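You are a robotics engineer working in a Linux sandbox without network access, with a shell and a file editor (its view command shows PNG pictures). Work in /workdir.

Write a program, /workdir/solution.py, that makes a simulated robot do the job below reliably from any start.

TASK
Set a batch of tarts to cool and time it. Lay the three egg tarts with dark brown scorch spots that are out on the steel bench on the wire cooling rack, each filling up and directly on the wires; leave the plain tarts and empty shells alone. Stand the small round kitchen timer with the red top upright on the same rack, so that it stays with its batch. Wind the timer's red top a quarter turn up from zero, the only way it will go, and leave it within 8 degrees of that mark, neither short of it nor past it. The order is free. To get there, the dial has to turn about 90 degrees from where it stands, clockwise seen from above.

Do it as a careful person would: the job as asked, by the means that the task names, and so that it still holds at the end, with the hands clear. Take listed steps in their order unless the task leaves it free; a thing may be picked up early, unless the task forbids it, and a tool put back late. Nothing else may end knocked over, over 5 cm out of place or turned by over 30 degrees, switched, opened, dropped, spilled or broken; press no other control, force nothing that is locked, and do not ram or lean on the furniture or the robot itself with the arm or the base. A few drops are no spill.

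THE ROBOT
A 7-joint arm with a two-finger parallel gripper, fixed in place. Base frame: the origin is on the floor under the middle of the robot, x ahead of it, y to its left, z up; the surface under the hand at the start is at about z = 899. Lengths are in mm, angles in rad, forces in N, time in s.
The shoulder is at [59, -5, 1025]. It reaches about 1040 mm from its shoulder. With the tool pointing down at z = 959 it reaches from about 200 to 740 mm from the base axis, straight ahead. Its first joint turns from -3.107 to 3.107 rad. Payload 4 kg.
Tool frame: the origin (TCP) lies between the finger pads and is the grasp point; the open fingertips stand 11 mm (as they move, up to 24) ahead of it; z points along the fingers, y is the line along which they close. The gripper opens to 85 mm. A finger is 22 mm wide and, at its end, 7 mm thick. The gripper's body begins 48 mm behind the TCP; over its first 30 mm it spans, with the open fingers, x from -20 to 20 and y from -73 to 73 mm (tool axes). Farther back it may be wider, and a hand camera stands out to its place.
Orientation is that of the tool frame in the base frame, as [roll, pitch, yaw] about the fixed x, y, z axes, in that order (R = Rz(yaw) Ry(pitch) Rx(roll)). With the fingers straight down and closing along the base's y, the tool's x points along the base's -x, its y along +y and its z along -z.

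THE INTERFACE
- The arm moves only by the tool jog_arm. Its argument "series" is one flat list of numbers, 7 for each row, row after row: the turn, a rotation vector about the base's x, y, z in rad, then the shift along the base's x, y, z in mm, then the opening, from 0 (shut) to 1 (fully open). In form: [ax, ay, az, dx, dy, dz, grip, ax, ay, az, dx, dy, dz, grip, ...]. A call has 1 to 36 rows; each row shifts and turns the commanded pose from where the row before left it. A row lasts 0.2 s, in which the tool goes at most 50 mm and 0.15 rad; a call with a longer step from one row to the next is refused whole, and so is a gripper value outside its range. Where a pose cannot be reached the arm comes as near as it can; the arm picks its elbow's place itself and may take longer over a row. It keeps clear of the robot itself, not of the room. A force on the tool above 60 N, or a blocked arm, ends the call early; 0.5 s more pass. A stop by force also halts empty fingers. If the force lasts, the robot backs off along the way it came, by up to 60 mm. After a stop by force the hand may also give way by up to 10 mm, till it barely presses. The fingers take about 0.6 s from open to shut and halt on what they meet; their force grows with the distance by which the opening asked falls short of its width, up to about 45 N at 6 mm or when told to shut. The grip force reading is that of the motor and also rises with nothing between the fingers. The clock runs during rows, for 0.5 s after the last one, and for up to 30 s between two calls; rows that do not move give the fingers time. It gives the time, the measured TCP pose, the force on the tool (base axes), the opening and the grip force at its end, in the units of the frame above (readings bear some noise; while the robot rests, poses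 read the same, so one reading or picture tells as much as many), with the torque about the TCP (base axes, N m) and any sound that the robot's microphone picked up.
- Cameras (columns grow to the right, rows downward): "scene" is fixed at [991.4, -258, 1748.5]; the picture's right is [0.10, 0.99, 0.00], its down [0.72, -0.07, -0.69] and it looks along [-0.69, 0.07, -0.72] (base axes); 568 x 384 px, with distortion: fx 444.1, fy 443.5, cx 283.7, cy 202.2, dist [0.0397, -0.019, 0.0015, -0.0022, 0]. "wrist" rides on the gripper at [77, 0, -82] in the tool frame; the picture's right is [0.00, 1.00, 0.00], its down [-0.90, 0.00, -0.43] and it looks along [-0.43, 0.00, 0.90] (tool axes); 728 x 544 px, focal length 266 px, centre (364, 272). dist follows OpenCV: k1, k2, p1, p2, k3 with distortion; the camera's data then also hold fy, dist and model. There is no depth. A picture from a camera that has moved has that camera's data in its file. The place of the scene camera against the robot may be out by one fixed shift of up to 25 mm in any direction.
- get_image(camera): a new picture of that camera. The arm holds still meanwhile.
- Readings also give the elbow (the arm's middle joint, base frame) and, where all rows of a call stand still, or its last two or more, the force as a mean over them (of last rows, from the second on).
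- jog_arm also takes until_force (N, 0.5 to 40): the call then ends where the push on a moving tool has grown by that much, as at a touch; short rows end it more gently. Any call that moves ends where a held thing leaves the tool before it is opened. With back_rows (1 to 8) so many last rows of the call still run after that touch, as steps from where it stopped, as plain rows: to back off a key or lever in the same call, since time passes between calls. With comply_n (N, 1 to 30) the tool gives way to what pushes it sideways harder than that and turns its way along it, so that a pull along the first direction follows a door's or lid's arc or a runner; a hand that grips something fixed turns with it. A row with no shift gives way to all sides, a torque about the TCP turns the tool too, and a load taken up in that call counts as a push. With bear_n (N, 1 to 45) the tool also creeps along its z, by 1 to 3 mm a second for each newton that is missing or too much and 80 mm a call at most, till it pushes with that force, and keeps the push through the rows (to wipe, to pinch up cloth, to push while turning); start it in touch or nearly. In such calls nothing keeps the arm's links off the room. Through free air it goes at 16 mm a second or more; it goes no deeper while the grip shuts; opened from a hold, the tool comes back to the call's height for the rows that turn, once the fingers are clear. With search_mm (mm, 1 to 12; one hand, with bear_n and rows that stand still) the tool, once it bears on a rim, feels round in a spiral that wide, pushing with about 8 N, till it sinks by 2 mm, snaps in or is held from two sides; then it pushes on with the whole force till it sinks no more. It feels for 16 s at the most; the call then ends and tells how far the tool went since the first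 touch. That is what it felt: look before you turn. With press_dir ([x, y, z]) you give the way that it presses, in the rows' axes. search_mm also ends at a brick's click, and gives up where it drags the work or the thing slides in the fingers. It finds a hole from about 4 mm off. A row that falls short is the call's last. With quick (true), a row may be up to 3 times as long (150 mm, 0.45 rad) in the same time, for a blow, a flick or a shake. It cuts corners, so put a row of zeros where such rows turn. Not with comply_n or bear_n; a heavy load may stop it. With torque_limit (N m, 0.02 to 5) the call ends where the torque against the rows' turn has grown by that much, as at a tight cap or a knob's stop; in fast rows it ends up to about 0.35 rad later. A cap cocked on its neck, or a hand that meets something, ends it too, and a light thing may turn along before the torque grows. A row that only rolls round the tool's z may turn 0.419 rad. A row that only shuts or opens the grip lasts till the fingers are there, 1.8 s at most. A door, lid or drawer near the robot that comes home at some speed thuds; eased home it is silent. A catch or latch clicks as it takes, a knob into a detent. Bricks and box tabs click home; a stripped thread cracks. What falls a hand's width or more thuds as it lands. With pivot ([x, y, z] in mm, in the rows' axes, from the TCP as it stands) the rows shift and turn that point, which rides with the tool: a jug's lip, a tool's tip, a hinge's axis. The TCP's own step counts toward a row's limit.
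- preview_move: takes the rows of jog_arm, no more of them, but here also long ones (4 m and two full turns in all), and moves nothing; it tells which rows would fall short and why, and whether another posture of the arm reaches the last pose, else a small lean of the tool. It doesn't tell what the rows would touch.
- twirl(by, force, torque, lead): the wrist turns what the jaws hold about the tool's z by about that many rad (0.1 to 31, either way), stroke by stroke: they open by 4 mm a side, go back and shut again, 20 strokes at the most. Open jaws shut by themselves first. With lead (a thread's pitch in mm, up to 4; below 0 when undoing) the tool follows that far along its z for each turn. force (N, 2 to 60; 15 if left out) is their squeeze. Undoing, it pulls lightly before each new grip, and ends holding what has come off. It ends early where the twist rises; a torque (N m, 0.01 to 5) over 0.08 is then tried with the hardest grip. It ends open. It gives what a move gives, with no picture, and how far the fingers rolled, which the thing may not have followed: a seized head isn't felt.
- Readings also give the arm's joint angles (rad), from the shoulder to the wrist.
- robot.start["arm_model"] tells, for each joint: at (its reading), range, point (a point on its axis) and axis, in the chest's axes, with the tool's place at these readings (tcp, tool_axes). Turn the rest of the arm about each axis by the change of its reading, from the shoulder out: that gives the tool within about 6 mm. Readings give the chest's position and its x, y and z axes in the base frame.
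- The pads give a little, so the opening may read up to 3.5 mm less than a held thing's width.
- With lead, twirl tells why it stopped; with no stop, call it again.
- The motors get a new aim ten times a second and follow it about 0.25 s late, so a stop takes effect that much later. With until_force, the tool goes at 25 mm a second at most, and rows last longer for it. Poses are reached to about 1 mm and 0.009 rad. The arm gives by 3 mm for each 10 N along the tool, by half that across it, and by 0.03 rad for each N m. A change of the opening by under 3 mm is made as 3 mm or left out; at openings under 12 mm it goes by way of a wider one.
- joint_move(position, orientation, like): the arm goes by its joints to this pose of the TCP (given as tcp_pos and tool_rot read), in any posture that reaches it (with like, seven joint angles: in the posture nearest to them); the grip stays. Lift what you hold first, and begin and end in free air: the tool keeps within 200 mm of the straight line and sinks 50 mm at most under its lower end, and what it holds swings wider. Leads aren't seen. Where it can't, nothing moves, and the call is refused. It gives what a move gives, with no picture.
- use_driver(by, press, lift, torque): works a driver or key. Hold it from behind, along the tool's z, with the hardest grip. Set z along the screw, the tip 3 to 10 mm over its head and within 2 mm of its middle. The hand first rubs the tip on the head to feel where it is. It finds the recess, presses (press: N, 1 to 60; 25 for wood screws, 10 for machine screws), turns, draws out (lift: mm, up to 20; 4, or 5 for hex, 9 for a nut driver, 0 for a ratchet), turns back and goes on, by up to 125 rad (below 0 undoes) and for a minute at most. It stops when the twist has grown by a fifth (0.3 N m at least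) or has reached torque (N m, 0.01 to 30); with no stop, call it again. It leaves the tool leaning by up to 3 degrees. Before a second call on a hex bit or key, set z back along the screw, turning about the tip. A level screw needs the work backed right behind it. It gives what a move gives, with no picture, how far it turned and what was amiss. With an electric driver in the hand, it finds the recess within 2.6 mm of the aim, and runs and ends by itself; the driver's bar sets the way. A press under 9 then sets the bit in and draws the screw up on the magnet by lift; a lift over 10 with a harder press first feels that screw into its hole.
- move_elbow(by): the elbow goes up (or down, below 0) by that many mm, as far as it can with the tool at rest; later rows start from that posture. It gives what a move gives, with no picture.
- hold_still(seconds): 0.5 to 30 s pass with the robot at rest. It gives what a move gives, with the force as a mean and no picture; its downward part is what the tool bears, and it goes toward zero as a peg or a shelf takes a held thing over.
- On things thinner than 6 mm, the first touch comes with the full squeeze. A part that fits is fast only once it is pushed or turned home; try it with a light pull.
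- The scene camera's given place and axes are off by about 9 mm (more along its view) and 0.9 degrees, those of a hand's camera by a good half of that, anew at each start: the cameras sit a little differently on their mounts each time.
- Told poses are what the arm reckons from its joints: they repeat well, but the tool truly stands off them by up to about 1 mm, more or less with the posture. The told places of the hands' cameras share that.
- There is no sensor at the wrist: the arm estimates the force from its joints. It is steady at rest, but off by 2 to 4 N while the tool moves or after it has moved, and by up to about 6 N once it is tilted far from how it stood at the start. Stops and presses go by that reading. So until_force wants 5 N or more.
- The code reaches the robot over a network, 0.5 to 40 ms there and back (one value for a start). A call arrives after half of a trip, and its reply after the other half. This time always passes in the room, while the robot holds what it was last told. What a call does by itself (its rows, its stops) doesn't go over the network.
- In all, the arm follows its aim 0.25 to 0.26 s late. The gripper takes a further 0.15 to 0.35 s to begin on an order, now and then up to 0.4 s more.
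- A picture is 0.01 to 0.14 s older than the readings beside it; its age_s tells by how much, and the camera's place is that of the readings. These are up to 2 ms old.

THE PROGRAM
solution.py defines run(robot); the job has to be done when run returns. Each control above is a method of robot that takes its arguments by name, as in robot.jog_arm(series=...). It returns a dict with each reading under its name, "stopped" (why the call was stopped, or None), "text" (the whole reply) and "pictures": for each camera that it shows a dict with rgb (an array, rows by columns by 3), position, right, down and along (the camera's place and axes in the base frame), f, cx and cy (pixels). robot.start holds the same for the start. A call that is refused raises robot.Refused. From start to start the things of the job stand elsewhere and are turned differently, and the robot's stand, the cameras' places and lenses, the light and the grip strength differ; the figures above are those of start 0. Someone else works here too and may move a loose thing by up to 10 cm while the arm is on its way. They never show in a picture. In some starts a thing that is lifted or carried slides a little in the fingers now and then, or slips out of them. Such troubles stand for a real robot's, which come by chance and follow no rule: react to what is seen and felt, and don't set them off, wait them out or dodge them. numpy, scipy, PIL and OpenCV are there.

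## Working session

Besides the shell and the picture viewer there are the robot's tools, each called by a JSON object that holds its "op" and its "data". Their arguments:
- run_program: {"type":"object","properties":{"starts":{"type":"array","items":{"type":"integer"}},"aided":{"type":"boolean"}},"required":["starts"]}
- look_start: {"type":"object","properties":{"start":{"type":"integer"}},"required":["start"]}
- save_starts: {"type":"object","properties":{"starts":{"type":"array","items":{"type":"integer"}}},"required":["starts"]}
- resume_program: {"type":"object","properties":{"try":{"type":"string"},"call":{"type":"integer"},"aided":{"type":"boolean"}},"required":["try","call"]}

Start 0 reads:
t: 0.0
tcp_pos: [413.1, -202.1, 1142.8]
tool_rot: [-3.141, 0.0, 3.141]
contact_force: [0.0, 0.0, 0.0]
moment: [0.0, 0.0, 0.0]
finger_gap: 85.1
grasp_force: 0.1
joint angles: [-0.262, 0.223, 0.351, 1.304, -0.075, 1.628, -2.541]
elbow: [150.0, -29.9, 1434.9]
chest position: [0.0, -0.2, 1024.8]
chest axes: [[1.0, 0.0, 0.0], [0.0, 1.0, 0.0], [0.0, 0.0, 1.0]]
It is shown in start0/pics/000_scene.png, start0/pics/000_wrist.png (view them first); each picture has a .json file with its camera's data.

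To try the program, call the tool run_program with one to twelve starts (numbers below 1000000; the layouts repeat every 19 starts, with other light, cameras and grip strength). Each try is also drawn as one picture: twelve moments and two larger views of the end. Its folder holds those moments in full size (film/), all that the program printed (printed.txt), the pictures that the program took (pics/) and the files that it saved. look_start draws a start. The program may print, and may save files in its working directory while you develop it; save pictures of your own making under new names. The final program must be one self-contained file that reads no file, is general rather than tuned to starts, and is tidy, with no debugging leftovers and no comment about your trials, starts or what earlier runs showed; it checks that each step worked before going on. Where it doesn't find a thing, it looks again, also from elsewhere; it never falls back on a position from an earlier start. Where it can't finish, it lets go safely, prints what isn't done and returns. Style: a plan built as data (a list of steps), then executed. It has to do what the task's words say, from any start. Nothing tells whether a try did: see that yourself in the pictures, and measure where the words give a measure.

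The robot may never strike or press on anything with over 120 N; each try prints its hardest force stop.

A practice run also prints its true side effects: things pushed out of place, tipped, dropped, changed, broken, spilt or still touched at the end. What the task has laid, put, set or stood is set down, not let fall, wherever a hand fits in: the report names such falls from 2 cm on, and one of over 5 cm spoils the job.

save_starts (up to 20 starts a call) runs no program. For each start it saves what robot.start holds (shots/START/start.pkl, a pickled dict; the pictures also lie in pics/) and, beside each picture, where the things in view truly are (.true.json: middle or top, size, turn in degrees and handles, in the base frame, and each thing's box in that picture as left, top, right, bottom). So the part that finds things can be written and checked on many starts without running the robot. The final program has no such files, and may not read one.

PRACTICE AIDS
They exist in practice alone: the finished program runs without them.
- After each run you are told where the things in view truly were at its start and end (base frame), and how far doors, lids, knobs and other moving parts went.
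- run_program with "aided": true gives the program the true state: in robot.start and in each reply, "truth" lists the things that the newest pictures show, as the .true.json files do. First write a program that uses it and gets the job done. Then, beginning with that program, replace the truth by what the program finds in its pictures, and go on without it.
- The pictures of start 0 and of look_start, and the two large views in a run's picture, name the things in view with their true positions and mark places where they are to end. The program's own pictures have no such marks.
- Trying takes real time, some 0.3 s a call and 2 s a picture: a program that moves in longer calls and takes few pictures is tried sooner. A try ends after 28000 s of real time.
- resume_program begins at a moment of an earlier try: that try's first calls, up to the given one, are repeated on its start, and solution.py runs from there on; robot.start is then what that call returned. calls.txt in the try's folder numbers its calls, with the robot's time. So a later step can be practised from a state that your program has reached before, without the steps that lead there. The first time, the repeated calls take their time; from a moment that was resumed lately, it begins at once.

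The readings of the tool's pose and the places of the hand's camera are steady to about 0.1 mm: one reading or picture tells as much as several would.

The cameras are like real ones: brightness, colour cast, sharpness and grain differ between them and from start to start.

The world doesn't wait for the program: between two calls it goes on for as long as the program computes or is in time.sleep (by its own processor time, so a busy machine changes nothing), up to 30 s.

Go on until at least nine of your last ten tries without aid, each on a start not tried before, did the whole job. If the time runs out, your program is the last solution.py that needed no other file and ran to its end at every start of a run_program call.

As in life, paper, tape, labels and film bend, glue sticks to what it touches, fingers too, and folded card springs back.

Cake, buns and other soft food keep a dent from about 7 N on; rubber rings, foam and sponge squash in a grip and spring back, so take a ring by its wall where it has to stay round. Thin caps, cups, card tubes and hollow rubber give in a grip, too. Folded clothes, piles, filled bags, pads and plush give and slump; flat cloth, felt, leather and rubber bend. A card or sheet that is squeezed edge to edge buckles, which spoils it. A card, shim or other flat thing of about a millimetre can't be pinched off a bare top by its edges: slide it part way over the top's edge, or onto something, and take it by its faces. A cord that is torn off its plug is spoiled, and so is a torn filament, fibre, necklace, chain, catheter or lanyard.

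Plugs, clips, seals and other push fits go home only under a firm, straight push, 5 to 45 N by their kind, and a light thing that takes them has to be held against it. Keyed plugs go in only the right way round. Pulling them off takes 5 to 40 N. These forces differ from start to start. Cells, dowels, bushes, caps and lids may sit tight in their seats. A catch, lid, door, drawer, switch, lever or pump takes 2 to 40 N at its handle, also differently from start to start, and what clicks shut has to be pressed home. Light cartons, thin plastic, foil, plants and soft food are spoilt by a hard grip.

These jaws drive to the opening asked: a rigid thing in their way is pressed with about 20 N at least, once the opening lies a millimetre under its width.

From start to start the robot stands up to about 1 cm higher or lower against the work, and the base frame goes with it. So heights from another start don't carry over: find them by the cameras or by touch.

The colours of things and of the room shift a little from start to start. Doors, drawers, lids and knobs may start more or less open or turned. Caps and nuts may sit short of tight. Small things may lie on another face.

```bash
cd /workdir; ls -laR . | head -50; for f in start0/pics/*.json; do echo $f; cat $f; echo; done; nproc; python3 -c "import cv2, numpy, scipy; print(cv2.__version__, numpy.__version__, scipy.__version__)"
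```

```text
.:
total 16
drwxr-xr-x  4 agent agent 4096 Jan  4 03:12 .
drwxr-xr-x 22 root  root  4096 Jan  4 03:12 ..
drwxr-xr-x  2 agent agent 4096 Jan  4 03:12 pics
drwxr-xr-x  3 agent agent 4096 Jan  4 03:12 start0

./pics:
total 8
drwxr-xr-x 2 agent agent 4096 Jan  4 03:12 .
drwxr-xr-x 4 agent agent 4096 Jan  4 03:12 ..

./start0:
total 12
drwxr-xr-x 3 agent agent 4096 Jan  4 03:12 .
drwxr-xr-x 4 agent agent 4096 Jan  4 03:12 ..
drwxr-xr-x 2 agent agent 4096 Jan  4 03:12 pics

./start0/pics:
total 920
drwxr-xr-x 2 agent agent   4096 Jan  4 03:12 .
drwxr-xr-x 3 agent agent   4096 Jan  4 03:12 ..
-rw-r--r-- 1 agent agent    270 Jan  1  1970 000_scene.json
-rw-r--r-- 1 agent agent 315852 Jan  1  1970 000_scene.png
-rw-r--r-- 1 agent agent    195 Jan  1  1970 000_wrist.json
-rw-r--r-- 1 agent agent 602854 Jan  1  1970 000_wrist.png
start0/pics/000_scene.json
{"position": [991.4, -258.0, 1748.5], "right": [0.104, 0.9946, 0.0], "down": [0.7179, -0.075, -0.6921], "along": [-0.6883, 0.072, -0.7218], "f": 444.1, "cx": 283.7, "cy": 202.2, "fy": 443.5, "dist": [0.0397, -0.019, 0.0015, -0.0022, 0], "model": "radial", "age_s": 0.05}
start0/pics/000_wrist.json
{"position": [335.7, -200.3, 1224.8], "right": [-0.0012, 1.0, -0.0005], "down": [0.9028, 0.0013, 0.4301], "along": [0.4301, 0.0001, -0.9028], "f": 265.6, "cx": 364.0, "cy": 272.0, "age_s": 0.045}
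2
4.12.0 2.3.5 1.16.1
```

View /workdir/start0/pics/000_scene.png

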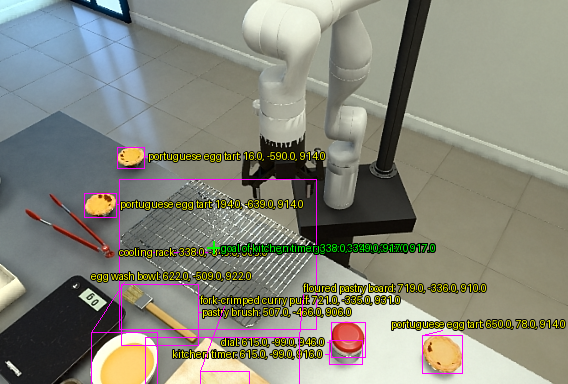

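View /workdir/start0/pics/000_wrist.png

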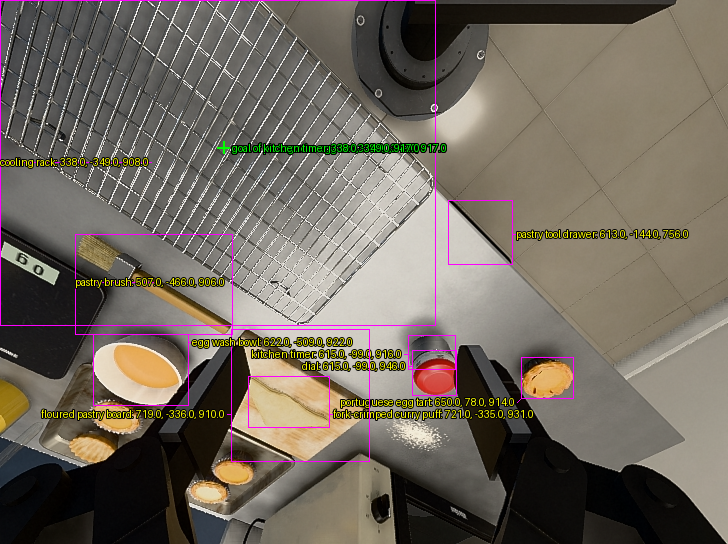

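{"op": "save_starts", "data": {"starts": [0,1,2,3,4,5,6,7,8,9,10,11,12,13,14,15,16,17,18]}}

```text
shots/0: start.pkl, pics/000_scene.true.json, pics/000_wrist.true.json
shots/1: start.pkl, pics/000_scene.true.json, pics/000_wrist.true.json
shots/2: start.pkl, pics/000_scene.true.json, pics/000_wrist.true.json
shots/3: start.pkl, pics/000_scene.true.json, pics/000_wrist.true.json
shots/4: start.pkl, pics/000_scene.true.json, pics/000_wrist.true.json
shots/5: start.pkl, pics/000_scene.true.json, pics/000_wrist.true.json
shots/6: start.pkl, pics/000_scene.true.json, pics/000_wrist.true.json
shots/7: start.pkl, pics/000_scene.true.json, pics/000_wrist.true.json
shots/8: start.pkl, pics/000_scene.true.json, pics/000_wrist.true.json
shots/9: start.pkl, pics/000_scene.true.json, pics/000_wrist.true.json
shots/10: start.pkl, pics/000_scene.true.json, pics/000_wrist.true.json
shots/11: start.pkl, pics/000_scene.true.json, pics/000_wrist.true.json
shots/12: start.pkl, pics/000_scene.true.json, pics/000_wrist.true.json
shots/13: start.pkl, pics/000_scene.true.json, pics/000_wrist.true.json
shots/14: start.pkl, pics/000_scene.true.json, pics/000_wrist.true.json
shots/15: start.pkl, pics/000_scene.true.json, pics/000_wrist.true.json
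shots/16: start.pkl, pics/000_scene.true.json, pics/000_wrist.true.json
shots/17: start.pkl, pics/000_scene.true.json, pics/000_wrist.true.json
shots/18: start.pkl, pics/000_scene.true.json, pics/000_wrist.true.json
```

```bash
cd /workdir; ls shots/0 shots/0/pics; cat shots/0/pics/*.true.json; python3 -c "
import pickle
d=pickle.load(open('shots/0/start.pkl','rb'))
for k,v in d.items():
    if k=='pictures':
        for c,p in v.items():
            print(c,{a:(b.shape if a=='rgb' else b) for a,b in p.items()})
    else: print(k,repr(v))
"
```

```text
shots/0:
pics
start.pkl

shots/0/pics:
000_scene.json
000_scene.png
000_scene.true.json
000_wrist.json
000_wrist.png
000_wrist.true.json
{"time_s": 0.0, "things": [{"name": "portuguese egg tart", "centre": [16.0, -590.0, 914.0], "size": [73.0, 73.0, 31.0], "yaw": -137.0, "tilt": 0, "foot_top_z": [899.0, 929.0], "box": [117, 147, 144, 168]}, {"name": "cooling rack", "top": [338.0, -349.0, 917.0], "size": [380.0, 240.0], "yaw": -131.0}, {"name": "portuguese egg tart", "centre": [194.0, -639.0, 914.0], "size": [73.0, 73.0, 31.0], "yaw": -14.0, "tilt": 0, "foot_top_z": [899.0, 929.0], "box": [84, 193, 116, 217]}, {"name": "portuguese egg tart", "centre": [650.0, 78.0, 914.0], "size": [72.0, 72.0, 31.0], "yaw": -155.0, "tilt": 0, "foot_top_z": [899.0, 929.0], "box": [422, 335, 462, 373]}, {"name": "kitchen timer", "centre": [615.0, -99.0, 916.0], "size": [62.0, 62.0, 34.0], "yaw": -155.0, "tilt": 0, "foot_top_z": [899.0, 933.0], "box": [329, 340, 362, 364]}, {"name": "dial", "centre": [615.0, -99.0, 946.0], "moves": "turns", "axis": [0.0, 0.0, -1.0], "pivot": [615.0, -99.0, 938.0], "now": 0.0, "shut_open": [0.0, 355.0], "box": [331, 322, 365, 357]}, {"name": "cooling rack", "centre": [338.0, -349.0, 908.0], "size": [400.0, 260.0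, 18.0], "yaw": -131.0, "tilt": 0, "foot_top_z": [899.0, 917.0], "box": [119, 179, 316, 329]}, {"name": "pastry brush", "centre": [507.0, -466.0, 906.0], "size": [200.0, 34.0, 14.0], "yaw": -131.0, "tilt": 0, "foot_top_z": [899.0, 913.0], "box": [121, 284, 198, 345]}, {"name": "fork-crimped curry puff", "centre": [721.0, -335.0, 931.0], "size": [151.0, 75.0, 21.0], "yaw": -131.0, "tilt": 0, "foot_top_z": [921.0, 942.0], "box": [200, 371, 249, 406]}, {"name": "floured pastry board", "centre": [719.0, -336.0, 910.0], "size": [240.0, 180.0, 22.0], "yaw": -131.0, "tilt": 0, "foot_top_z": [899.0, 921.0], "box": [145, 337, 299, 406]}, {"name": "egg wash bowl", "centre": [622.0, -509.0, 922.0], "size": [116.0, 113.0, 46.0], "yaw": -131.0, "tilt": 0, "foot_top_z": [899.0, 945.0], "box": [91, 332, 157, 397]}, {"name": "pastry tool drawer", "centre": [613.0, -144.0, 756.0], "handles": [[460.0, -12.0, 806.0]], "moves": "slides", "axis": [-0.76, 0.65, 0.0], "now": 0.0, "shut_open": [0.0, 350.0]}]}{"time_s": 0.0, "things": [{"name": "portuguese egg tart", "centre": [16.0, -590.0, 914.0], "size": [73.0, 73.0, 31.0], "yaw": -137.0, "tilt": 0, "foot_top_z": [899.0, 929.0]}, {"name": "cooling rack", "top": [338.0, -349.0, 917.0], "size": [380.0, 240.0], "yaw": -131.0}, {"name": "portuguese egg tart", "centre": [194.0, -639.0, 914.0], "size": [73.0, 73.0, 31.0], "yaw": -14.0, "tilt": 0, "foot_top_z": [899.0, 929.0]}, {"name": "portuguese egg tart", "centre": [650.0, 78.0, 914.0], "size": [72.0, 72.0, 31.0], "yaw": -155.0, "tilt": 0, "foot_top_z": [899.0, 929.0], "box": [521, 357, 573, 398]}, {"name": "kitchen timer", "centre": [615.0, -99.0, 916.0], "size": [62.0, 62.0, 34.0], "yaw": -155.0, "tilt": 0, "foot_top_z": [899.0, 933.0], "box": [408, 335, 455, 369]}, {"name": "dial", "centre":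 [615.0, -99.0, 946.0], "moves": "turns", "axis": [0.0, 0.0, -1.0], "pivot": [615.0, -99.0, 938.0], "now": 0.0, "shut_open": [0.0, 355.0], "box": [412, 350, 456, 395]}, {"name": "cooling rack", "centre": [338.0, -349.0, 908.0], "size": [400.0, 260.0, 18.0], "yaw": -131.0, "tilt": 0, "foot_top_z": [899.0, 917.0], "box": [0, 0, 435, 325]}, {"name": "pastry brush", "centre": [507.0, -466.0, 906.0], "size": [200.0, 34.0, 14.0], "yaw": -131.0, "tilt": 0, "foot_top_z": [899.0, 913.0], "box": [75, 234, 232, 334]}, {"name": "fork-crimped curry puff", "centre": [721.0, -335.0, 931.0], "size": [151.0, 75.0, 21.0], "yaw": -131.0, "tilt": 0, "foot_top_z": [921.0, 942.0], "box": [248, 376, 329, 427]}, {"name": "floured pastry board", "centre": [719.0, -336.0, 910.0], "size": [240.0, 180.0, 22.0], "yaw": -131.0, "tilt": 0, "foot_top_z": [899.0, 921.0], "box": [231, 329, 369, 461]}, {"name": "egg wash bowl", "centre": [622.0, -509.0, 922.0], "size": [116.0, 113.0, 46.0], "yaw": -131.0, "tilt": 0, "foot_top_z": [899.0, 945.0], "box": [93, 334, 188, 405]}, {"name": "pastry tool drawer", "centre": [613.0, -144.0, 756.0], "handles": [[460.0, -12.0, 806.0]], "moves": "slides", "axis": [-0.76, 0.65, 0.0], "now": 0.0, "shut_open": [0.0, 350.0], "box": [448, 200, 512, 264]}]}stopped None
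text 't: 0.0\ntcp_pos: [413.1, -202.1, 1142.8]\ntool_rot: [-3.141, 0.0, 3.141]\ncontact_force: [0.0, 0.0, 0.0]\nmoment: [0.0, 0.0, 0.0]\nfinger_gap: 85.1\ngrasp_force: 0.1\njoint angles: [-0.262, 0.223, 0.351, 1.304, -0.075, 1.628, -2.541]\nelbow: [150.0, -29.9, 1434.9]\nchest position: [0.0, -0.2, 1024.8]\nchest axes: [[1.0, 0.0, 0.0], [0.0, 1.0, 0.0], [0.0, 0.0, 1.0]]'
t 0.0
tcp_pos [413.1, -202.1, 1142.8]
tool_rot [-3.141, 0.0, 3.141]
contact_force [0.0, 0.0, 0.0]
moment [0.0, 0.0, 0.0]
finger_gap 85.1
grasp_force 0.1
joint angles [-0.262, 0.223, 0.351, 1.304, -0.075, 1.628, -2.541]
elbow [150.0, -29.9, 1434.9]
chest position [0.0, -0.2, 1024.8]
chest axes [[1.0, 0.0, 0.0], [0.0, 1.0, 0.0], [0.0, 0.0, 1.0]]
scene {'position': array([ 991.4, -258. , 1748.5]), 'right': array([0.104 , 0.9946, 0.    ]), 'down': array([ 0.7179, -0.075 , -0.6921]), 'along': array([-0.6883,  0.072 , -0.7218]), 'f': 444.1, 'cx': 283.7, 'cy': 202.2, 'fy': 443.5, 'dist': array([ 0.0397, -0.019 ,  0.0015, -0.0022,  0.    ]), 'model': 'radial', 'age_s': 0.05, 'rgb': (384, 568, 3)}
wrist {'position': array([ 335.7, -200.3, 1224.8]), 'right': array([-1.2e-03,  1.0e+00, -5.0e-04]), 'down': array([0.9028, 0.0013, 0.4301]), 'along': array([ 4.301e-01,  1.000e-04, -9.028e-01]), 'f': 265.6, 'cx': 364.0, 'cy': 272.0, 'age_s': 0.045, 'rgb': (544, 728, 3)}
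arm_model {'at': [-0.26232, 0.2227, 0.35029, 1.30376, -0.07557, 1.62804, -2.5419], 'range': [[-3.05433, 3.05433], [-2.19911, 2.19911], [-3.05433, 3.05433], [0.03491, 2.53073], [-3.05433, 3.05433], [-2.04204, 2.04204], [-3.05433, 3.05433]], 'point': [[60.0, 0.0, -128.4], [58.6, -5.2, 0.0], [101.8, -23.4, 205.2], [150.3, -30.2, 409.9], [325.7, -142.5, 421.3], [413.0, -202.1, 427.4], [413.1, -202.0, 259.9]], 'axis': [[0.0, 0.0, 1.0], [0.2592, 0.9658, 0.0], [-0.2133, 0.0573, -0.9753], [0.5668, 0.8204, -0.0758], [-0.8239, 0.5639, -0.0572], [0.5648, 0.8252, -0.0004], [0.0002, 0.0004, 1.0]], 'slides': [False, False, False, False, False, False, False], 'tcp': [413.1, -202.1, 117.9], 'tool_axes': [[-1.0, 0.0005, 0.0002], [0.0005, 1.0, -0.0004], [-0.0002, -0.0004, -1.0]]}
```

```bash
cd /workdir; mkdir -p dev; cat > dev/summ.py <<'E'
import json,pickle,numpy as np
for s in range(19):
    d=pickle.load(open(f'shots/{s}/start.pkl','rb'))
    t=json.load(open(f'shots/{s}/pics/000_scene.true.json'))['things']
    t2=json.load(open(f'shots/{s}/pics/000_wrist.true.json'))['things']
    print('==',s,d['tcp_pos'],d['tool_rot'],d['joint angles'],d['pictures']['scene']['position'],d['pictures']['scene']['rgb'].shape,d['pictures']['wrist']['rgb'].shape,d['pictures']['wrist']['f'],d['chest position'])
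    names=[(x['name'],str(x.get('centre'))) for x in t]
    for x in t+[y for y in t2 if (y['name'],str(y.get('centre'))) not in names]:
        if 'centre' in x: print('   ',x['name'],x['centre'],x.get('size'),x.get('yaw'),x.get('tilt'),x.get('foot_top_z'),'box' in x, x.get('now',''))
E
python3 dev/summ.py
python3 -c "
from PIL import Image
for k in range(0,19,6):
    im=Image.new('RGB',(568*3,384*2))
    for i,s in enumerate(range(k,min(k+6,19))):
        im.paste(Image.open(f'shots/{s}/pics/000_scene.png'),((i%3)*568,(i//3)*384))
    im.save(f'dev/scenes{k}.png')
"
```

```text
== 0 [413.1, -202.1, 1142.8] [-3.141, 0.0, 3.141] [-0.262, 0.223, 0.351, 1.304, -0.075, 1.628, -2.541] [ 991.4 -258.  1748.5] (384, 568, 3) (544, 728, 3) 265.6 [0.0, -0.2, 1024.8]
    portuguese egg tart [16.0, -590.0, 914.0] [73.0, 73.0, 31.0] -137.0 0 [899.0, 929.0] True 
    portuguese egg tart [194.0, -639.0, 914.0] [73.0, 73.0, 31.0] -14.0 0 [899.0, 929.0] True 
    portuguese egg tart [650.0, 78.0, 914.0] [72.0, 72.0, 31.0] -155.0 0 [899.0, 929.0] True 
    kitchen timer [615.0, -99.0, 916.0] [62.0, 62.0, 34.0] -155.0 0 [899.0, 933.0] True 
    dial [615.0, -99.0, 946.0] None None None None True 0.0
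    cooling rack [338.0, -349.0, 908.0] [400.0, 260.0, 18.0] -131.0 0 [899.0, 917.0] True 
    pastry brush [507.0, -466.0, 906.0] [200.0, 34.0, 14.0] -131.0 0 [899.0, 913.0] True 
    fork-crimped curry puff [721.0, -335.0, 931.0] [151.0, 75.0, 21.0] -131.0 0 [921.0, 942.0] True 
    floured pastry board [719.0, -336.0, 910.0] [240.0, 180.0, 22.0] -131.0 0 [899.0, 921.0] True 
    egg wash bowl [622.0, -509.0, 922.0] [116.0, 113.0, 46.0] -131.0 0 [899.0, 945.0] True 
    pastry tool drawer [613.0, -144.0, 756.0] None None None None False 0.0
== 1 [188.2, 325.7, 1148.2] [3.141, 0.0, -3.141] [1.154, 0.087, -0.042, 1.44, 0.003, 1.614, 1.946] [ 415.9  864.6 1605. ] (384, 568, 3) (544, 728, 3) 265.6 [0.0, 0.1, 1024.4]
    portuguese egg tart [412.0, -519.0, 911.0] [73.0, 73.0, 31.0] 147.0 0 [896.0, 926.0] True 
    portuguese egg tart [400.0, -314.0, 911.0] [73.0, 73.0, 31.0] -21.0 0 [896.0, 926.0] True 
    portuguese egg tart [409.0, 458.0, 911.0] [72.0, 72.0, 31.0] 147.0 0 [896.0, 926.0] True 
    kitchen timer [582.0, 523.0, 913.0] [62.0, 62.0, 34.0] 2.0 0 [896.0, 930.0] True 
    dial [582.0, 523.0, 944.0] None None None None True 0.0
    cooling rack [454.0, 79.0, 905.0] [400.0, 260.0, 18.0] 104.0 0 [896.0, 914.0] True 
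== 2 [177.2, -331.9, 1124.8] [3.142, -0.003, -3.14] [-1.23, 0.091, 0.002, 1.51, 0.003, 1.543, -1.908] [ 979.2 -195.3 1757.3] (384, 568, 3) (544, 728, 3) 265.6 [-0.1, -0.2, 1025.0]
    portuguese egg tart [32.0, -584.0, 921.0] [73.0, 73.0, 31.0] 81.0 0 [906.0, 936.0] True 
    portuguese egg tart [1.0, -720.0, 921.0] [73.0, 73.0, 31.0] -128.0 0 [906.0, 936.0] True 
    portuguese egg tart [595.0, -294.0, 921.0] [72.0, 72.0, 31.0] 112.0 0 [906.0, 936.0] True 
    kitchen timer [756.0, -91.0, 923.0] [62.0, 62.0, 34.0] 6.0 0 [906.0, 940.0] True 
    dial [756.0, -91.0, 953.0] None None None None True 0.0
    cooling rack [316.0, -412.0, 915.0] [400.0, 260.0, 18.0] -133.0 0 [906.0, 924.0] True 
    pastry brush [481.0, -536.0, 913.0] [200.0, 34.0, 14.0] -133.0 0 [906.0, 920.0] True 
    stationery drawer [227.0, -561.0, 763.0] None None None None False 0.0
== 3 [441.0, -4.3, 1108.9] [3.141, 0.002, 3.14] [2.138, -0.635, 1.401, 1.508, 0.634, 1.721, 2.473] [1016.9  -82.2 1672.8] (384, 568, 3) (544, 728, 3) 265.6 [-0.1, 0.1, 1024.8]
    portuguese egg tart [111.0, -629.0, 906.0] [73.0, 73.0, 31.0] 94.0 0 [891.0, 922.0] True 
    portuguese egg tart [41.0, -536.0, 906.0] [73.0, 73.0, 31.0] 164.0 0 [891.0, 922.0] True 
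    portuguese egg tart [698.0, -10.0, 906.0] [72.0, 72.0, 31.0] 169.0 0 [891.0, 922.0] True 
    kitchen timer [658.0, -117.0, 908.0] [62.0, 62.0, 34.0] -29.0 0 [891.0, 925.0] True 
    dial [658.0, -117.0, 939.0] None None None None True 0.0
    cooling rack [376.0, -283.0, 900.0] [400.0, 260.0, 18.0] 29.0 0 [891.0, 909.0] True 
    pastry tool drawer [639.0, -98.0, 749.0] None None None None False 0.0
== 4 [373.2, 42.6, 1161.6] [-3.14, -0.002, -3.141] [2.021, -0.487, 1.213, 1.508, 0.466, 1.794, 2.4] [1158.6 -428.4 2095.4] (384, 568, 3) (544, 728, 3) 265.6 [-0.1, 0.0, 1024.8]
    portuguese egg tart [395.0, -588.0, 922.0] [73.0, 73.0, 31.0] -134.0 0 [906.0, 937.0] True 
    portuguese egg tart [449.0, -381.0, 922.0] [73.0, 73.0, 31.0] -65.0 0 [906.0, 937.0] True 
    portuguese egg tart [443.0, 313.0, 922.0] [72.0, 72.0, 31.0] 73.0 0 [906.0, 937.0] True 
    kitchen timer [621.0, 201.0, 923.0] [62.0, 62.0, 34.0] -24.0 0 [906.0, 941.0] True 
    dial [621.0, 201.0, 954.0] None None None None True 0.0
    cooling rack [465.0, -103.0, 915.0] [400.0, 260.0, 18.0] -98.0 0 [906.0, 924.0] True 
    pastry brush [691.0, -101.0, 913.0] [200.0, 34.0, 14.0] -93.0 0 [906.0, 920.0] True 
== 5 [376.1, -13.2, 1178.2] [3.141, 0.0, -3.142] [1.864, -0.483, 1.206, 1.452, 0.469, 1.845, 2.576] [ 677.4  492.5 1819.5] (384, 568, 3) (544, 728, 3) 265.6 [-0.0, 0.0, 1024.9]
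    portuguese egg tart [420.0, -319.0, 911.0] [73.0, 73.0, 31.0] -13.0 0 [896.0, 926.0] True 
    portuguese egg tart [305.0, -410.0, 911.0] [73.0, 73.0, 31.0] -73.0 0 [896.0, 926.0] True 
    portuguese egg tart [522.0, 412.0, 911.0] [72.0, 72.0, 31.0] -146.0 0 [896.0, 926.0] True 
    kitchen timer [413.0, 412.0, 913.0] [62.0, 62.0, 34.0] 99.0 0 [896.0, 930.0] True 
    dial [413.0, 412.0, 944.0] None None None None True 0.0
    cooling rack [427.0, 28.0, 905.0] [400.0, 260.0, 18.0] -108.0 1 [894.0, 916.0] True 
    pastry brush [700.0, -27.0, 903.0] [200.0, 34.0, 14.0] -97.0 0 [896.0, 910.0] True 
== 6 [375.4, 6.2, 1137.7] [-3.14, -0.002, 3.14] [1.852, -0.454, 1.246, 1.588, 0.433, 1.698, 2.559] [ 900.4 -252.1 1824.6] (384, 568, 3) (544, 728, 3) 265.6 [-0.1, -0.1, 1024.9]
    portuguese egg tart [12.0, -656.0, 919.0] [73.0, 73.0, 31.0] -165.0 0 [904.0, 934.0] True 
    portuguese egg tart [163.0, -799.0, 919.0] [73.0, 73.0, 31.0] 130.0 0 [904.0, 934.0] True 
    portuguese egg tart [562.0, 1.0, 919.0] [72.0, 72.0, 31.0] 13.0 0 [904.0, 934.0] True 
    kitchen timer [573.0, -149.0, 921.0] [62.0, 62.0, 34.0] -32.0 0 [904.0, 938.0] True 
    dial [573.0, -149.0, 951.0] None None None None True 0.0
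    cooling rack [267.0, -338.0, 913.0] [400.0, 260.0, 18.0] -137.0 0 [904.0, 922.0] True 
== 7 [410.5, -208.0, 1145.6] [3.142, 0.0, -3.141] [-0.276, 0.225, 0.356, 1.292, -0.079, 1.639, -2.522] [ 966.8 -585.  1811.7] (384, 568, 3) (544, 728, 3) 265.6 [0.2, 0.0, 1024.8]
    portuguese egg tart [224.0, -648.0, 911.0] [73.0, 73.0, 31.0] -70.0 0 [896.0, 926.0] True 
    portuguese egg tart [60.0, -703.0, 911.0] [73.0, 73.0, 31.0] -73.0 0 [896.0, 926.0] True 
    portuguese egg tart [524.0, -86.0, 911.0] [72.0, 72.0, 31.0] 58.0 0 [896.0, 926.0] True 
    kitchen timer [854.0, -114.0, 913.0] [62.0, 62.0, 34.0] -172.0 0 [896.0, 930.0] True 
    dial [854.0, -114.0, 943.0] None None None None True 0.0
    cooling rack [372.0, -365.0, 905.0] [400.0, 260.0, 18.0] -129.0 0 [896.0, 914.0] True 
    pastry brush [545.0, -477.0, 903.0] [200.0, 34.0, 14.0] -129.0 0 [896.0, 910.0] True 
    fork-crimped curry puff [755.0, -340.0, 928.0] [151.0, 75.0, 21.0] -129.0 0 [918.0, 939.0] True 
    floured pastry board [754.0, -341.0, 907.0] [240.0, 180.0, 22.0] -129.0 0 [896.0, 918.0] True 
== 8 [373.6, -47.7, 1144.0] [3.142, 0.002, -3.14] [-2.147, -0.504, -1.23, 1.515, -0.485, 1.782, -2.29] [-467.4 -667.3 1533.4] (384, 568, 3) (544, 728, 3) 265.6 [-0.0, 0.1, 1024.9]
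    portuguese egg tart [152.0, -617.0, 914.0] [73.0, 73.0, 31.0] -143.0 0 [899.0, 929.0] True 
    portuguese egg tart [20.0, -667.0, 914.0] [73.0, 73.0, 31.0] -67.0 0 [899.0, 929.0] True 
    portuguese egg tart [651.0, -188.0, 914.0] [72.0, 72.0, 31.0] 72.0 0 [899.0, 929.0] True 
    kitchen timer [544.0, 6.0, 916.0] [62.0, 62.0, 34.0] 95.0 0 [899.0, 933.0] True 
    dial [544.0, 6.0, 946.0] None None None None True 0.0
    cooling rack [342.0, -268.0, 908.0] [400.0, 260.0, 18.0] -135.0 0 [899.0, 917.0] True 
== 9 [420.8, -203.5, 1133.4] [3.141, 0.0, 3.141] [-0.208, 0.243, 0.424, 1.314, -0.099, 1.606, -2.525] [-333.2 -780.9 1537.3] (384, 568, 3) (544, 728, 3) 265.6 [-0.1, -0.1, 1024.7]
    portuguese egg tart [10.0, -538.0, 908.0] [73.0, 73.0, 31.0] -116.0 0 [893.0, 924.0] True 
    portuguese egg tart [67.0, -633.0, 908.0] [73.0, 73.0, 31.0] 61.0 0 [893.0, 924.0] True 
    portuguese egg tart [545.0, 59.0, 908.0] [72.0, 72.0, 31.0] 31.0 0 [893.0, 924.0] True 
    kitchen timer [566.0, -137.0, 910.0] [62.0, 62.0, 34.0] -121.0 0 [893.0, 928.0] True 
    dial [566.0, -137.0, 941.0] None None None None True 0.0
    cooling rack [280.0, -281.0, 902.0] [400.0, 260.0, 18.0] -129.0 0 [893.0, 911.0] True 
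    pastry brush [454.0, -392.0, 900.0] [200.0, 34.0, 14.0] -129.0 0 [893.0, 907.0] True 
    fork-crimped curry puff [662.0, -252.0, 926.0] [151.0, 75.0, 21.0] -129.0 0 [915.0, 936.0] True 
    floured pastry board [661.0, -253.0, 904.0] [240.0, 180.0, 22.0] -129.0 0 [893.0, 915.0] True 
    egg wash bowl [570.0, -430.0, 916.0] [116.0, 113.0, 46.0] -129.0 0 [893.0, 939.0] True 
    mini oven temperature dial [797.0, -82.0, 1086.0] None None None None True 0.0
    mini oven timer dial [797.0, -82.0, 987.0] None None None None True 0.0
    pastry tool drawer [552.0, -69.0, 751.0] None None None None True 0.0
    kitchen scale tare button [383.0, -575.0, 912.0] None None None None True -0.0
== 10 [349.3, 328.6, 1158.8] [3.14, 0.0, -3.14] [0.857, 0.304, 0.017, 1.133, -0.007, 1.705, 2.302] [ 347.2 -833.5 1592.7] (384, 568, 3) (544, 728, 3) 265.6 [-0.0, 0.0, 1024.9]
    portuguese egg tart [284.0, -314.0, 921.0] [73.0, 73.0, 31.0] -160.0 0 [906.0, 936.0] True 
    portuguese egg tart [359.0, -497.0, 921.0] [73.0, 73.0, 31.0] -36.0 0 [906.0, 936.0] True 
    portuguese egg tart [573.0, 207.0, 921.0] [72.0, 72.0, 31.0] -143.0 0 [906.0, 936.0] True 
    kitchen timer [522.0, 356.0, 923.0] [62.0, 62.0, 34.0] 163.0 0 [906.0, 940.0] True 
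    dial [522.0, 356.0, 953.0] None None None None True 0.0
    mini oven temperature dial [732.0, 392.0, 1098.0] None None None None True 0.0
    mini oven timer dial [732.0, 392.0, 999.0] None None None None True 0.0
    pastry tool drawer [516.0, 274.0, 763.0] None None None None False 0.0
    cooling rack [376.0, -49.0, 915.0] [400.0, 260.0, 18.0] -100.0 1 [904.0, 926.0] True 
== 11 [399.3, -227.5, 1115.5] [-3.141, 0.0, 3.141] [-0.185, 0.237, 0.546, 1.391, -0.122, 1.548, -2.419] [1092.4  -39.5 1590.2] (384, 568, 3) (544, 728, 3) 265.6 [0.0, -0.0, 1024.8]
    portuguese egg tart [102.0, -593.0, 906.0] [73.0, 73.0, 31.0] 122.0 0 [891.0, 921.0] True 
    portuguese egg tart [39.0, -681.0, 906.0] [73.0, 73.0, 31.0] -165.0 0 [891.0, 921.0] True 
    portuguese egg tart [642.0, -148.0, 906.0] [72.0, 72.0, 31.0] 21.0 0 [891.0, 921.0] True 
    kitchen timer [762.0, -47.0, 908.0] [62.0, 62.0, 34.0] 136.0 0 [891.0, 925.0] True 
    dial [762.0, -47.0, 938.0] None None None None True 0.0
    cooling rack [343.0, -355.0, 900.0] [400.0, 260.0, 18.0] 50.0 0 [891.0, 909.0] True 
    pastry brush [498.0, -526.0, 898.0] [200.0, 34.0, 14.0] -136.0 0 [891.0, 905.0] True 
    fork-crimped curry puff [722.0, -413.0, 923.0] [151.0, 75.0, 21.0] -136.0 0 [913.0, 934.0] True 
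    mini oven temperature dial [825.0, -208.0, 1083.0] None None None None True 0.0
    floured pastry board [720.0, -414.0, 902.0] [240.0, 180.0, 22.0] -136.0 0 [891.0, 913.0] True 
== 12 [455.1, -65.0, 1090.0] [-3.14, 0.0, -3.141] [0.379, 0.236, 0.712, 1.496, -0.154, 1.468, -2.806] [1054.4  179.1 1812.6] (384, 568, 3) (544, 728, 3) 265.6 [0.1, 0.2, 1024.8]
    portuguese egg tart [539.0, -364.0, 915.0] [73.0, 73.0, 31.0] 34.0 0 [900.0, 930.0] True 
    portuguese egg tart [497.0, -529.0, 915.0] [73.0, 73.0, 31.0] -165.0 0 [900.0, 930.0] True 
    portuguese egg tart [368.0, 468.0, 915.0] [72.0, 72.0, 31.0] 163.0 0 [900.0, 930.0] True 
    kitchen timer [540.0, 535.0, 917.0] [62.0, 62.0, 34.0] 135.0 0 [900.0, 934.0] True 
    dial [540.0, 535.0, 947.0] None None None None True 0.0
    cooling rack [492.0, -23.0, 909.0] [400.0, 260.0, 18.0] -88.0 0 [900.0, 918.0] True 
    pastry brush [696.0, 6.0, 907.0] [200.0, 34.0, 14.0] -88.0 0 [900.0, 914.0] True 
    kitchen scale tare button [761.0, -179.0, 919.0] None None None None True -0.0
    tongs [681.0, -333.0, 915.0] [269.0, 45.0, 30.0] -88.0 0 [900.0, 930.0] True 
    egg wash bowl [809.0, 52.0, 923.0] [116.0, 113.0, 46.0] -88.0 0 [900.0, 946.0] True 
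    kitchen scale [845.0, -121.0, 909.0] [170.0, 220.0, 18.0] -88.0 0 [900.0, 918.0] True 
== 13 [376.2, -2.9, 1127.1] [3.142, 0.0, -3.14] [1.915, -0.576, 1.176, 1.62, 0.536, 1.738, 2.436] [1023.2 -200.2 1751.2] (384, 568, 3) (544, 728, 3) 265.6 [0.1, -0.0, 1024.7]
    portuguese egg tart [413.0, -343.0, 908.0] [73.0, 73.0, 31.0] 110.0 0 [892.0, 923.0] True 
    portuguese egg tart [445.0, -577.0, 908.0] [73.0, 73.0, 31.0] 66.0 0 [892.0, 923.0] True 
    portuguese egg tart [523.0, 294.0, 908.0] [72.0, 72.0, 31.0] 1.0 0 [892.0, 923.0] True 
    kitchen timer [607.0, 247.0, 909.0] [62.0, 62.0, 34.0] 1.0 0 [892.0, 927.0] True 
    dial [607.0, 247.0, 940.0] None None None None True 0.0
    cooling rack [519.0, -74.0, 901.0] [400.0, 260.0, 18.0] 90.0 0 [892.0, 910.0] True 
    pastry brush [727.0, -90.0, 899.0] [200.0, 34.0, 14.0] -93.0 0 [892.0, 906.0] True 
== 14 [377.2, 322.2, 1147.2] [-3.14, 0.0, 3.14] [0.794, 0.339, 0.007, 1.119, -0.002, 1.684, 2.353] [ 834.2  160.5 1736.4] (384, 568, 3) (544, 728, 3) 265.6 [0.0, 0.1, 1024.8]
    portuguese egg tart [404.0, -349.0, 918.0] [73.0, 73.0, 31.0] -92.0 0 [902.0, 933.0] True 
    portuguese egg tart [355.0, -509.0, 918.0] [73.0, 73.0, 31.0] 170.0 0 [902.0, 933.0] True 
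    portuguese egg tart [351.0, 284.0, 918.0] [72.0, 72.0, 31.0] 19.0 0 [902.0, 933.0] True 
    kitchen timer [531.0, 235.0, 920.0] [62.0, 62.0, 34.0] -3.0 0 [902.0, 937.0] True 
    dial [531.0, 235.0, 950.0] None None None None True 0.0
    mini oven timer dial [715.0, 401.0, 996.0] None None None None False 0.0
    fork-crimped curry puff [702.0, 185.0, 935.0] [151.0, 75.0, 21.0] -94.0 0 [924.0, 945.0] False 
    pastry tool drawer [506.0, 272.0, 760.0] None None None None False 0.0
    floured pastry board [702.0, 183.0, 913.0] [240.0, 180.0, 22.0] -94.0 0 [902.0, 924.0] True 
    cooling rack [405.0, -57.0, 911.0] [400.0, 260.0, 18.0] -94.0 0 [902.0, 920.0] True 
== 15 [356.9, -118.8, 1170.7] [-3.141, 0.0, 3.141] [-0.19, 0.012, 0.201, 1.449, -0.003, 1.681, -2.752] [1074.4 -184.2 2023.6] (384, 568, 3) (544, 728, 3) 265.6 [-0.0, 0.1, 1025.1]
    portuguese egg tart [39.0, -636.0, 915.0] [73.0, 73.0, 31.0] 155.0 0 [899.0, 930.0] True 
    portuguese egg tart [205.0, -614.0, 915.0] [73.0, 73.0, 31.0] -170.0 0 [899.0, 930.0] True 
    portuguese egg tart [484.0, -40.0, 915.0] [72.0, 72.0, 31.0] 140.0 0 [899.0, 930.0] True 
    kitchen timer [699.0, -165.0, 917.0] [62.0, 62.0, 34.0] 66.0 0 [899.0, 934.0] True 
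    dial [699.0, -165.0, 947.0] None None None None True 0.0
    cooling rack [324.0, -361.0, 909.0] [400.0, 260.0, 18.0] -134.0 0 [900.0, 918.0] True 
== 16 [74.1, -368.8, 1138.0] [-3.142, -0.001, 3.141] [-1.534, 0.131, 0.003, 1.422, 0.0, 1.588, -1.606] [ 602.4  402.8 1613. ] (384, 568, 3) (544, 728, 3) 265.6 [0.0, 0.1, 1024.8]
    portuguese egg tart [29.0, -681.0, 912.0] [73.0, 73.0, 31.0] 82.0 0 [897.0, 928.0] True 
    portuguese egg tart [75.0, -568.0, 912.0] [73.0, 73.0, 31.0] 172.0 0 [897.0, 928.0] True 
    portuguese egg tart [478.0, 22.0, 912.0] [72.0, 72.0, 31.0] 165.0 0 [897.0, 928.0] True 
    kitchen timer [712.0, -88.0, 914.0] [62.0, 62.0, 34.0] 42.0 0 [897.0, 932.0] True 
    dial [712.0, -88.0, 945.0] None None None None True 0.0
    cooling rack [279.0, -316.0, 906.0] [400.0, 260.0, 18.0] -113.0 0 [897.0, 915.0] True 
    stationery drawer [225.0, -493.0, 755.0] None None None None True 0.0
== 17 [372.1, -54.9, 1186.6] [3.141, 0.0, -3.141] [0.016, 0.01, 0.197, 1.398, -0.002, 1.733, -2.96] [ 693.4  515.2 1718.2] (384, 568, 3) (544, 728, 3) 265.6 [-0.2, 0.0, 1024.8]
    portuguese egg tart [387.0, -410.0, 911.0] [73.0, 73.0, 31.0] 177.0 0 [896.0, 926.0] True 
    portuguese egg tart [407.0, -568.0, 911.0] [73.0, 73.0, 31.0] -36.0 0 [896.0, 926.0] True 
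    portuguese egg tart [453.0, 258.0, 911.0] [72.0, 72.0, 31.0] 86.0 0 [896.0, 926.0] True 
    kitchen timer [453.0, 364.0, 913.0] [62.0, 62.0, 34.0] 176.0 0 [896.0, 930.0] True 
    dial [453.0, 364.0, 943.0] None None None None True 0.0
    cooling rack [525.0, -78.0, 905.0] [400.0, 260.0, 18.0] -96.0 0 [896.0, 914.0] True 
== 18 [84.7, -366.6, 1162.3] [-3.14, 0.001, 3.142] [-1.169, 0.127, 0.405, 1.356, -0.051, 1.667, -1.576] [ 943.8 -123.4 1719.9] (384, 568, 3) (544, 728, 3) 265.6 [-0.0, -0.1, 1024.9]
    portuguese egg tart [33.0, -655.0, 910.0] [73.0, 73.0, 31.0] -131.0 0 [895.0, 925.0] True 
    portuguese egg tart [198.0, -673.0, 910.0] [73.0, 73.0, 31.0] 118.0 0 [895.0, 925.0] True 
    portuguese egg tart [645.0, -53.0, 910.0] [72.0, 72.0, 31.0] 46.0 0 [895.0, 925.0] True 
    kitchen timer [703.0, -289.0, 912.0] [62.0, 62.0, 34.0] -172.0 0 [895.0, 929.0] True 
    dial [703.0, -289.0, 942.0] None None None None True 0.0
    cooling rack [341.0, -352.0, 904.0] [400.0, 260.0, 18.0] 46.0 0 [895.0, 913.0] True 
```

View /workdir/dev/scenes0.png

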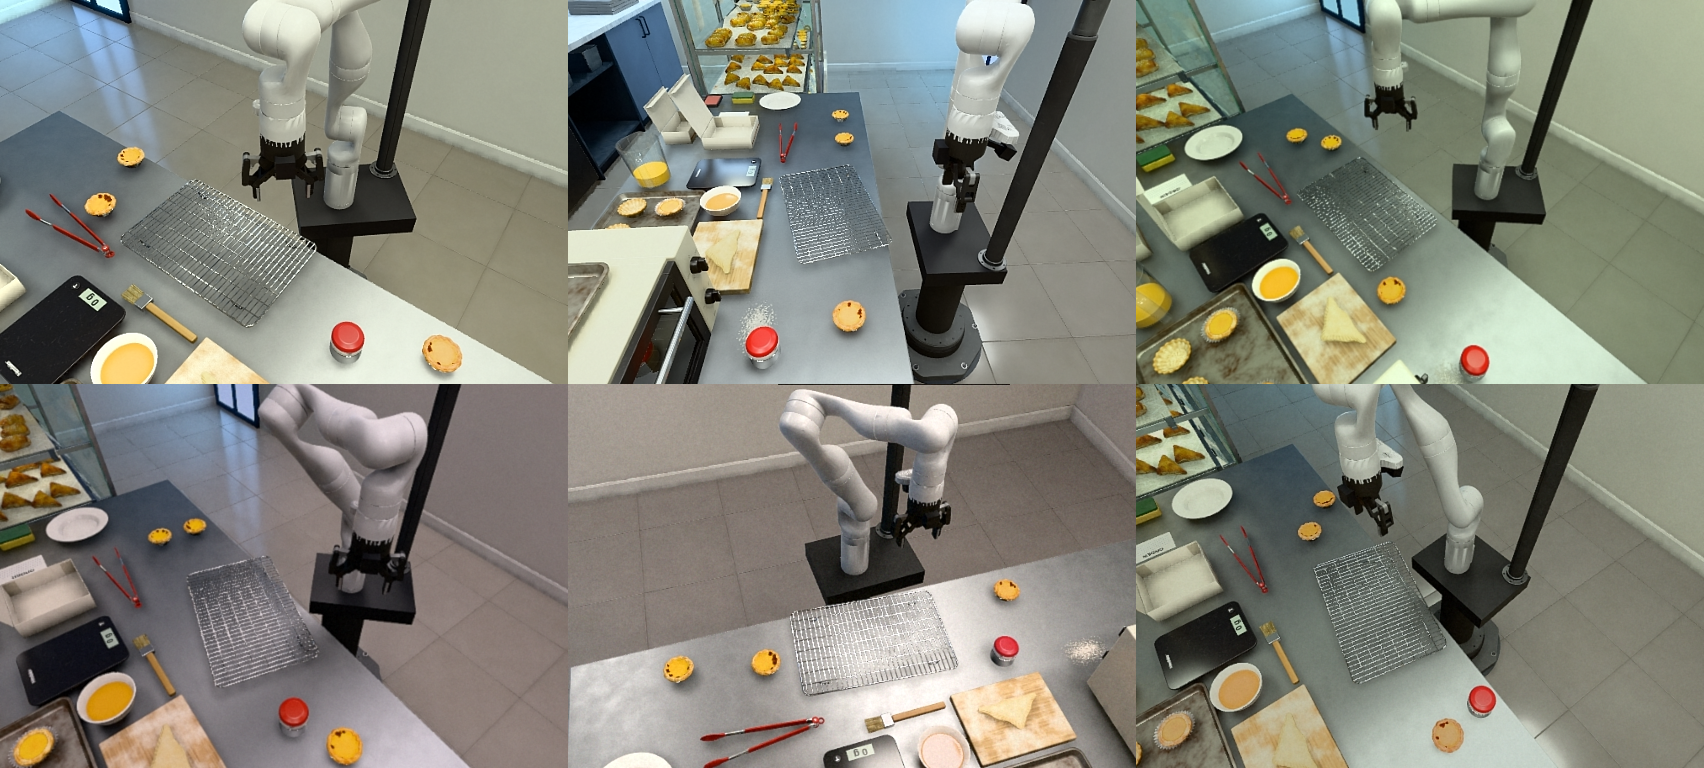

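View /workdir/dev/scenes6.png

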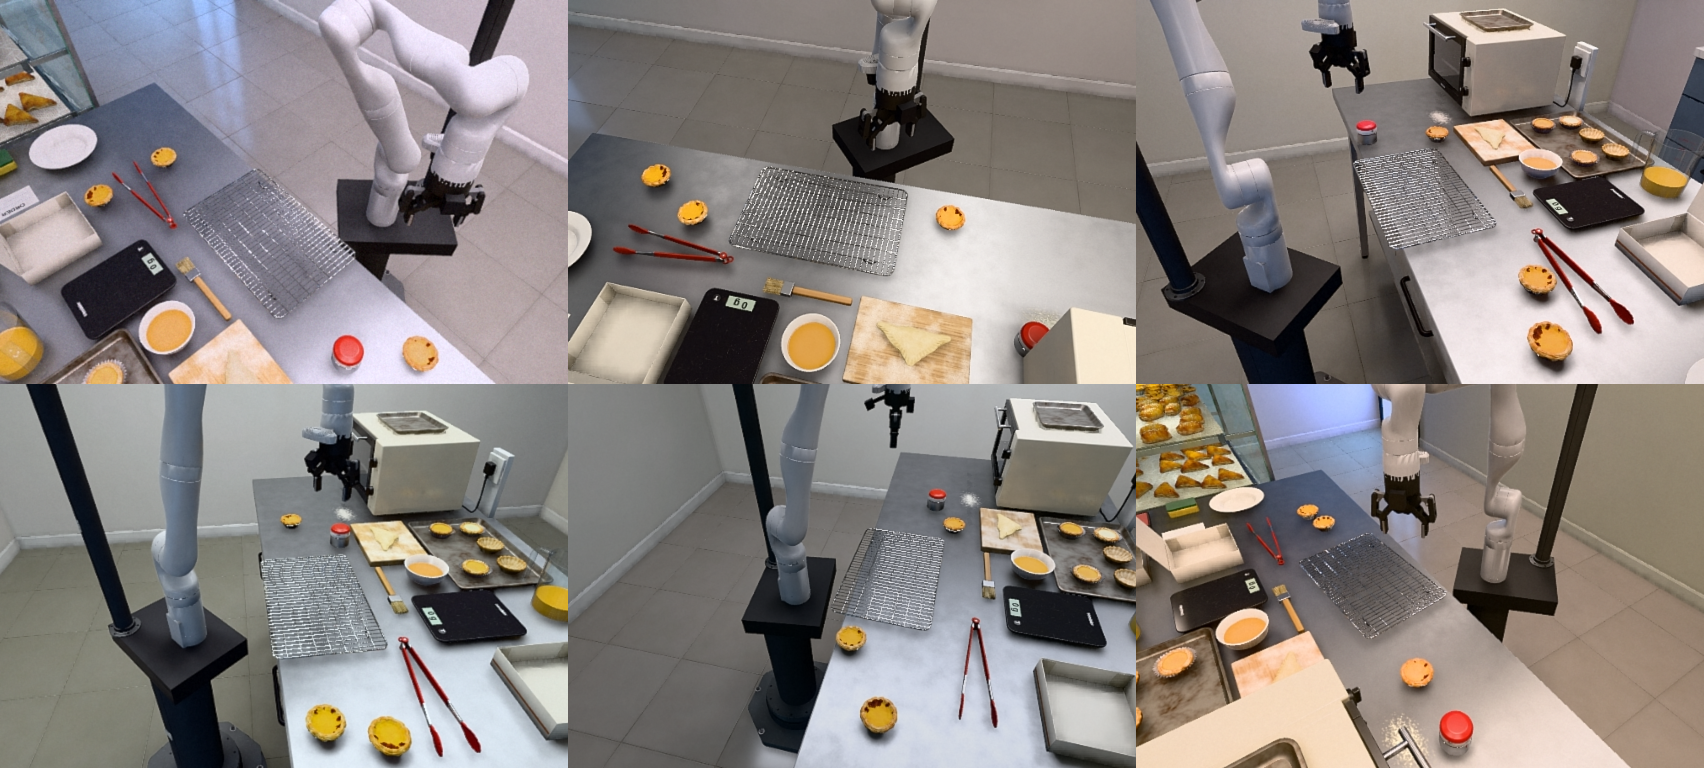

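View /workdir/dev/scenes12.png

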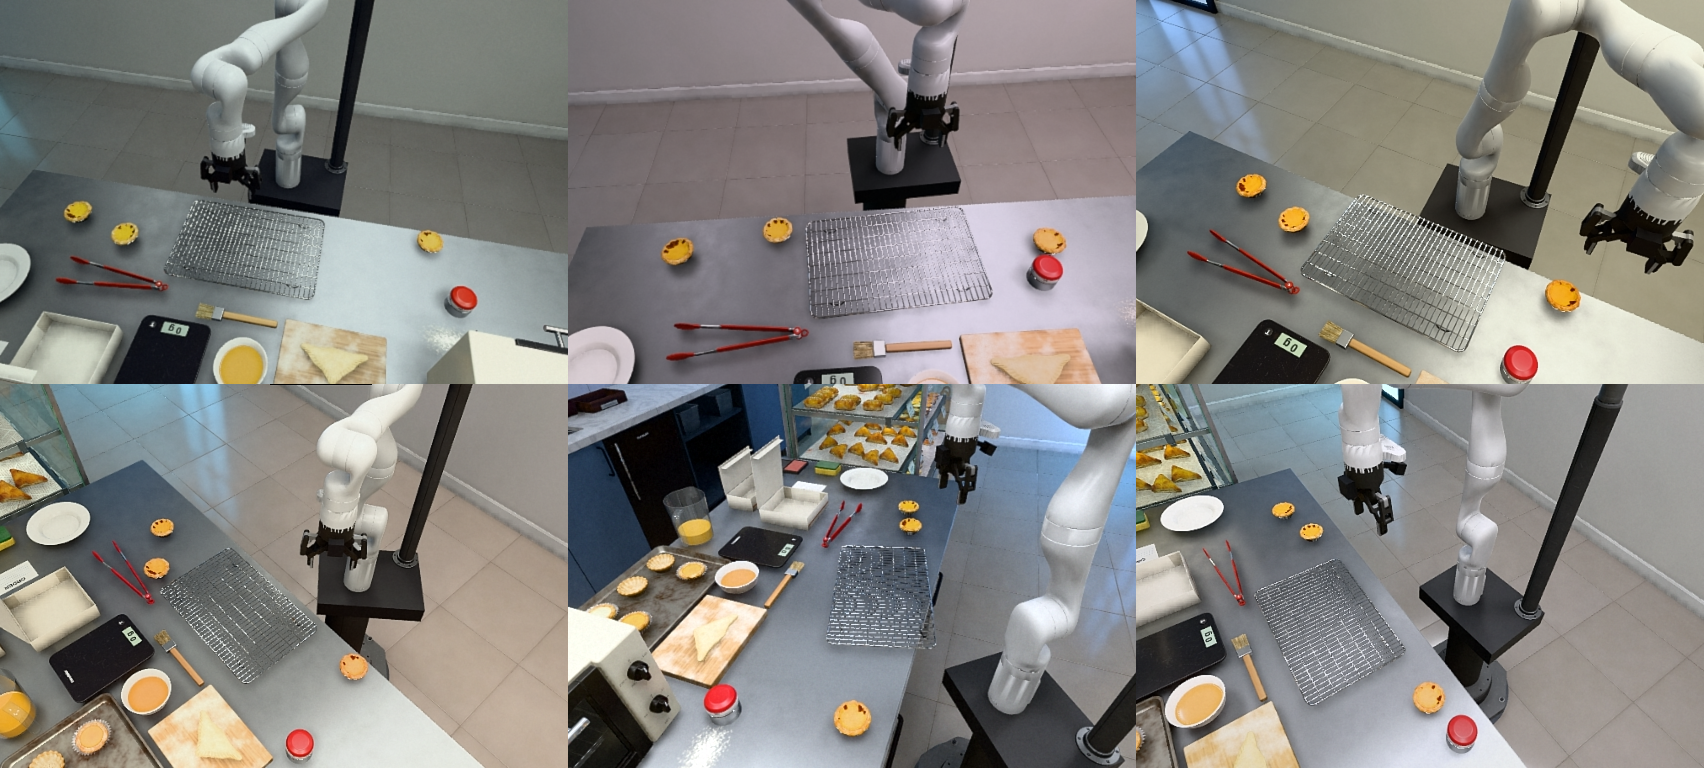

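```bash
cd /workdir; python3 -c "
from PIL import Image
for k,ss in enumerate([[1,2,3,4],[5,7,10,14]]):
    im=Image.new('RGB',(728*2,544*2))
    for i,s in enumerate(ss):
        im.paste(Image.open(f'shots/{s}/pics/000_wrist.png'),((i%2)*728,(i//2)*544))
    im.save(f'dev/wr{k}.png')
"
```

```text
(no output)
```

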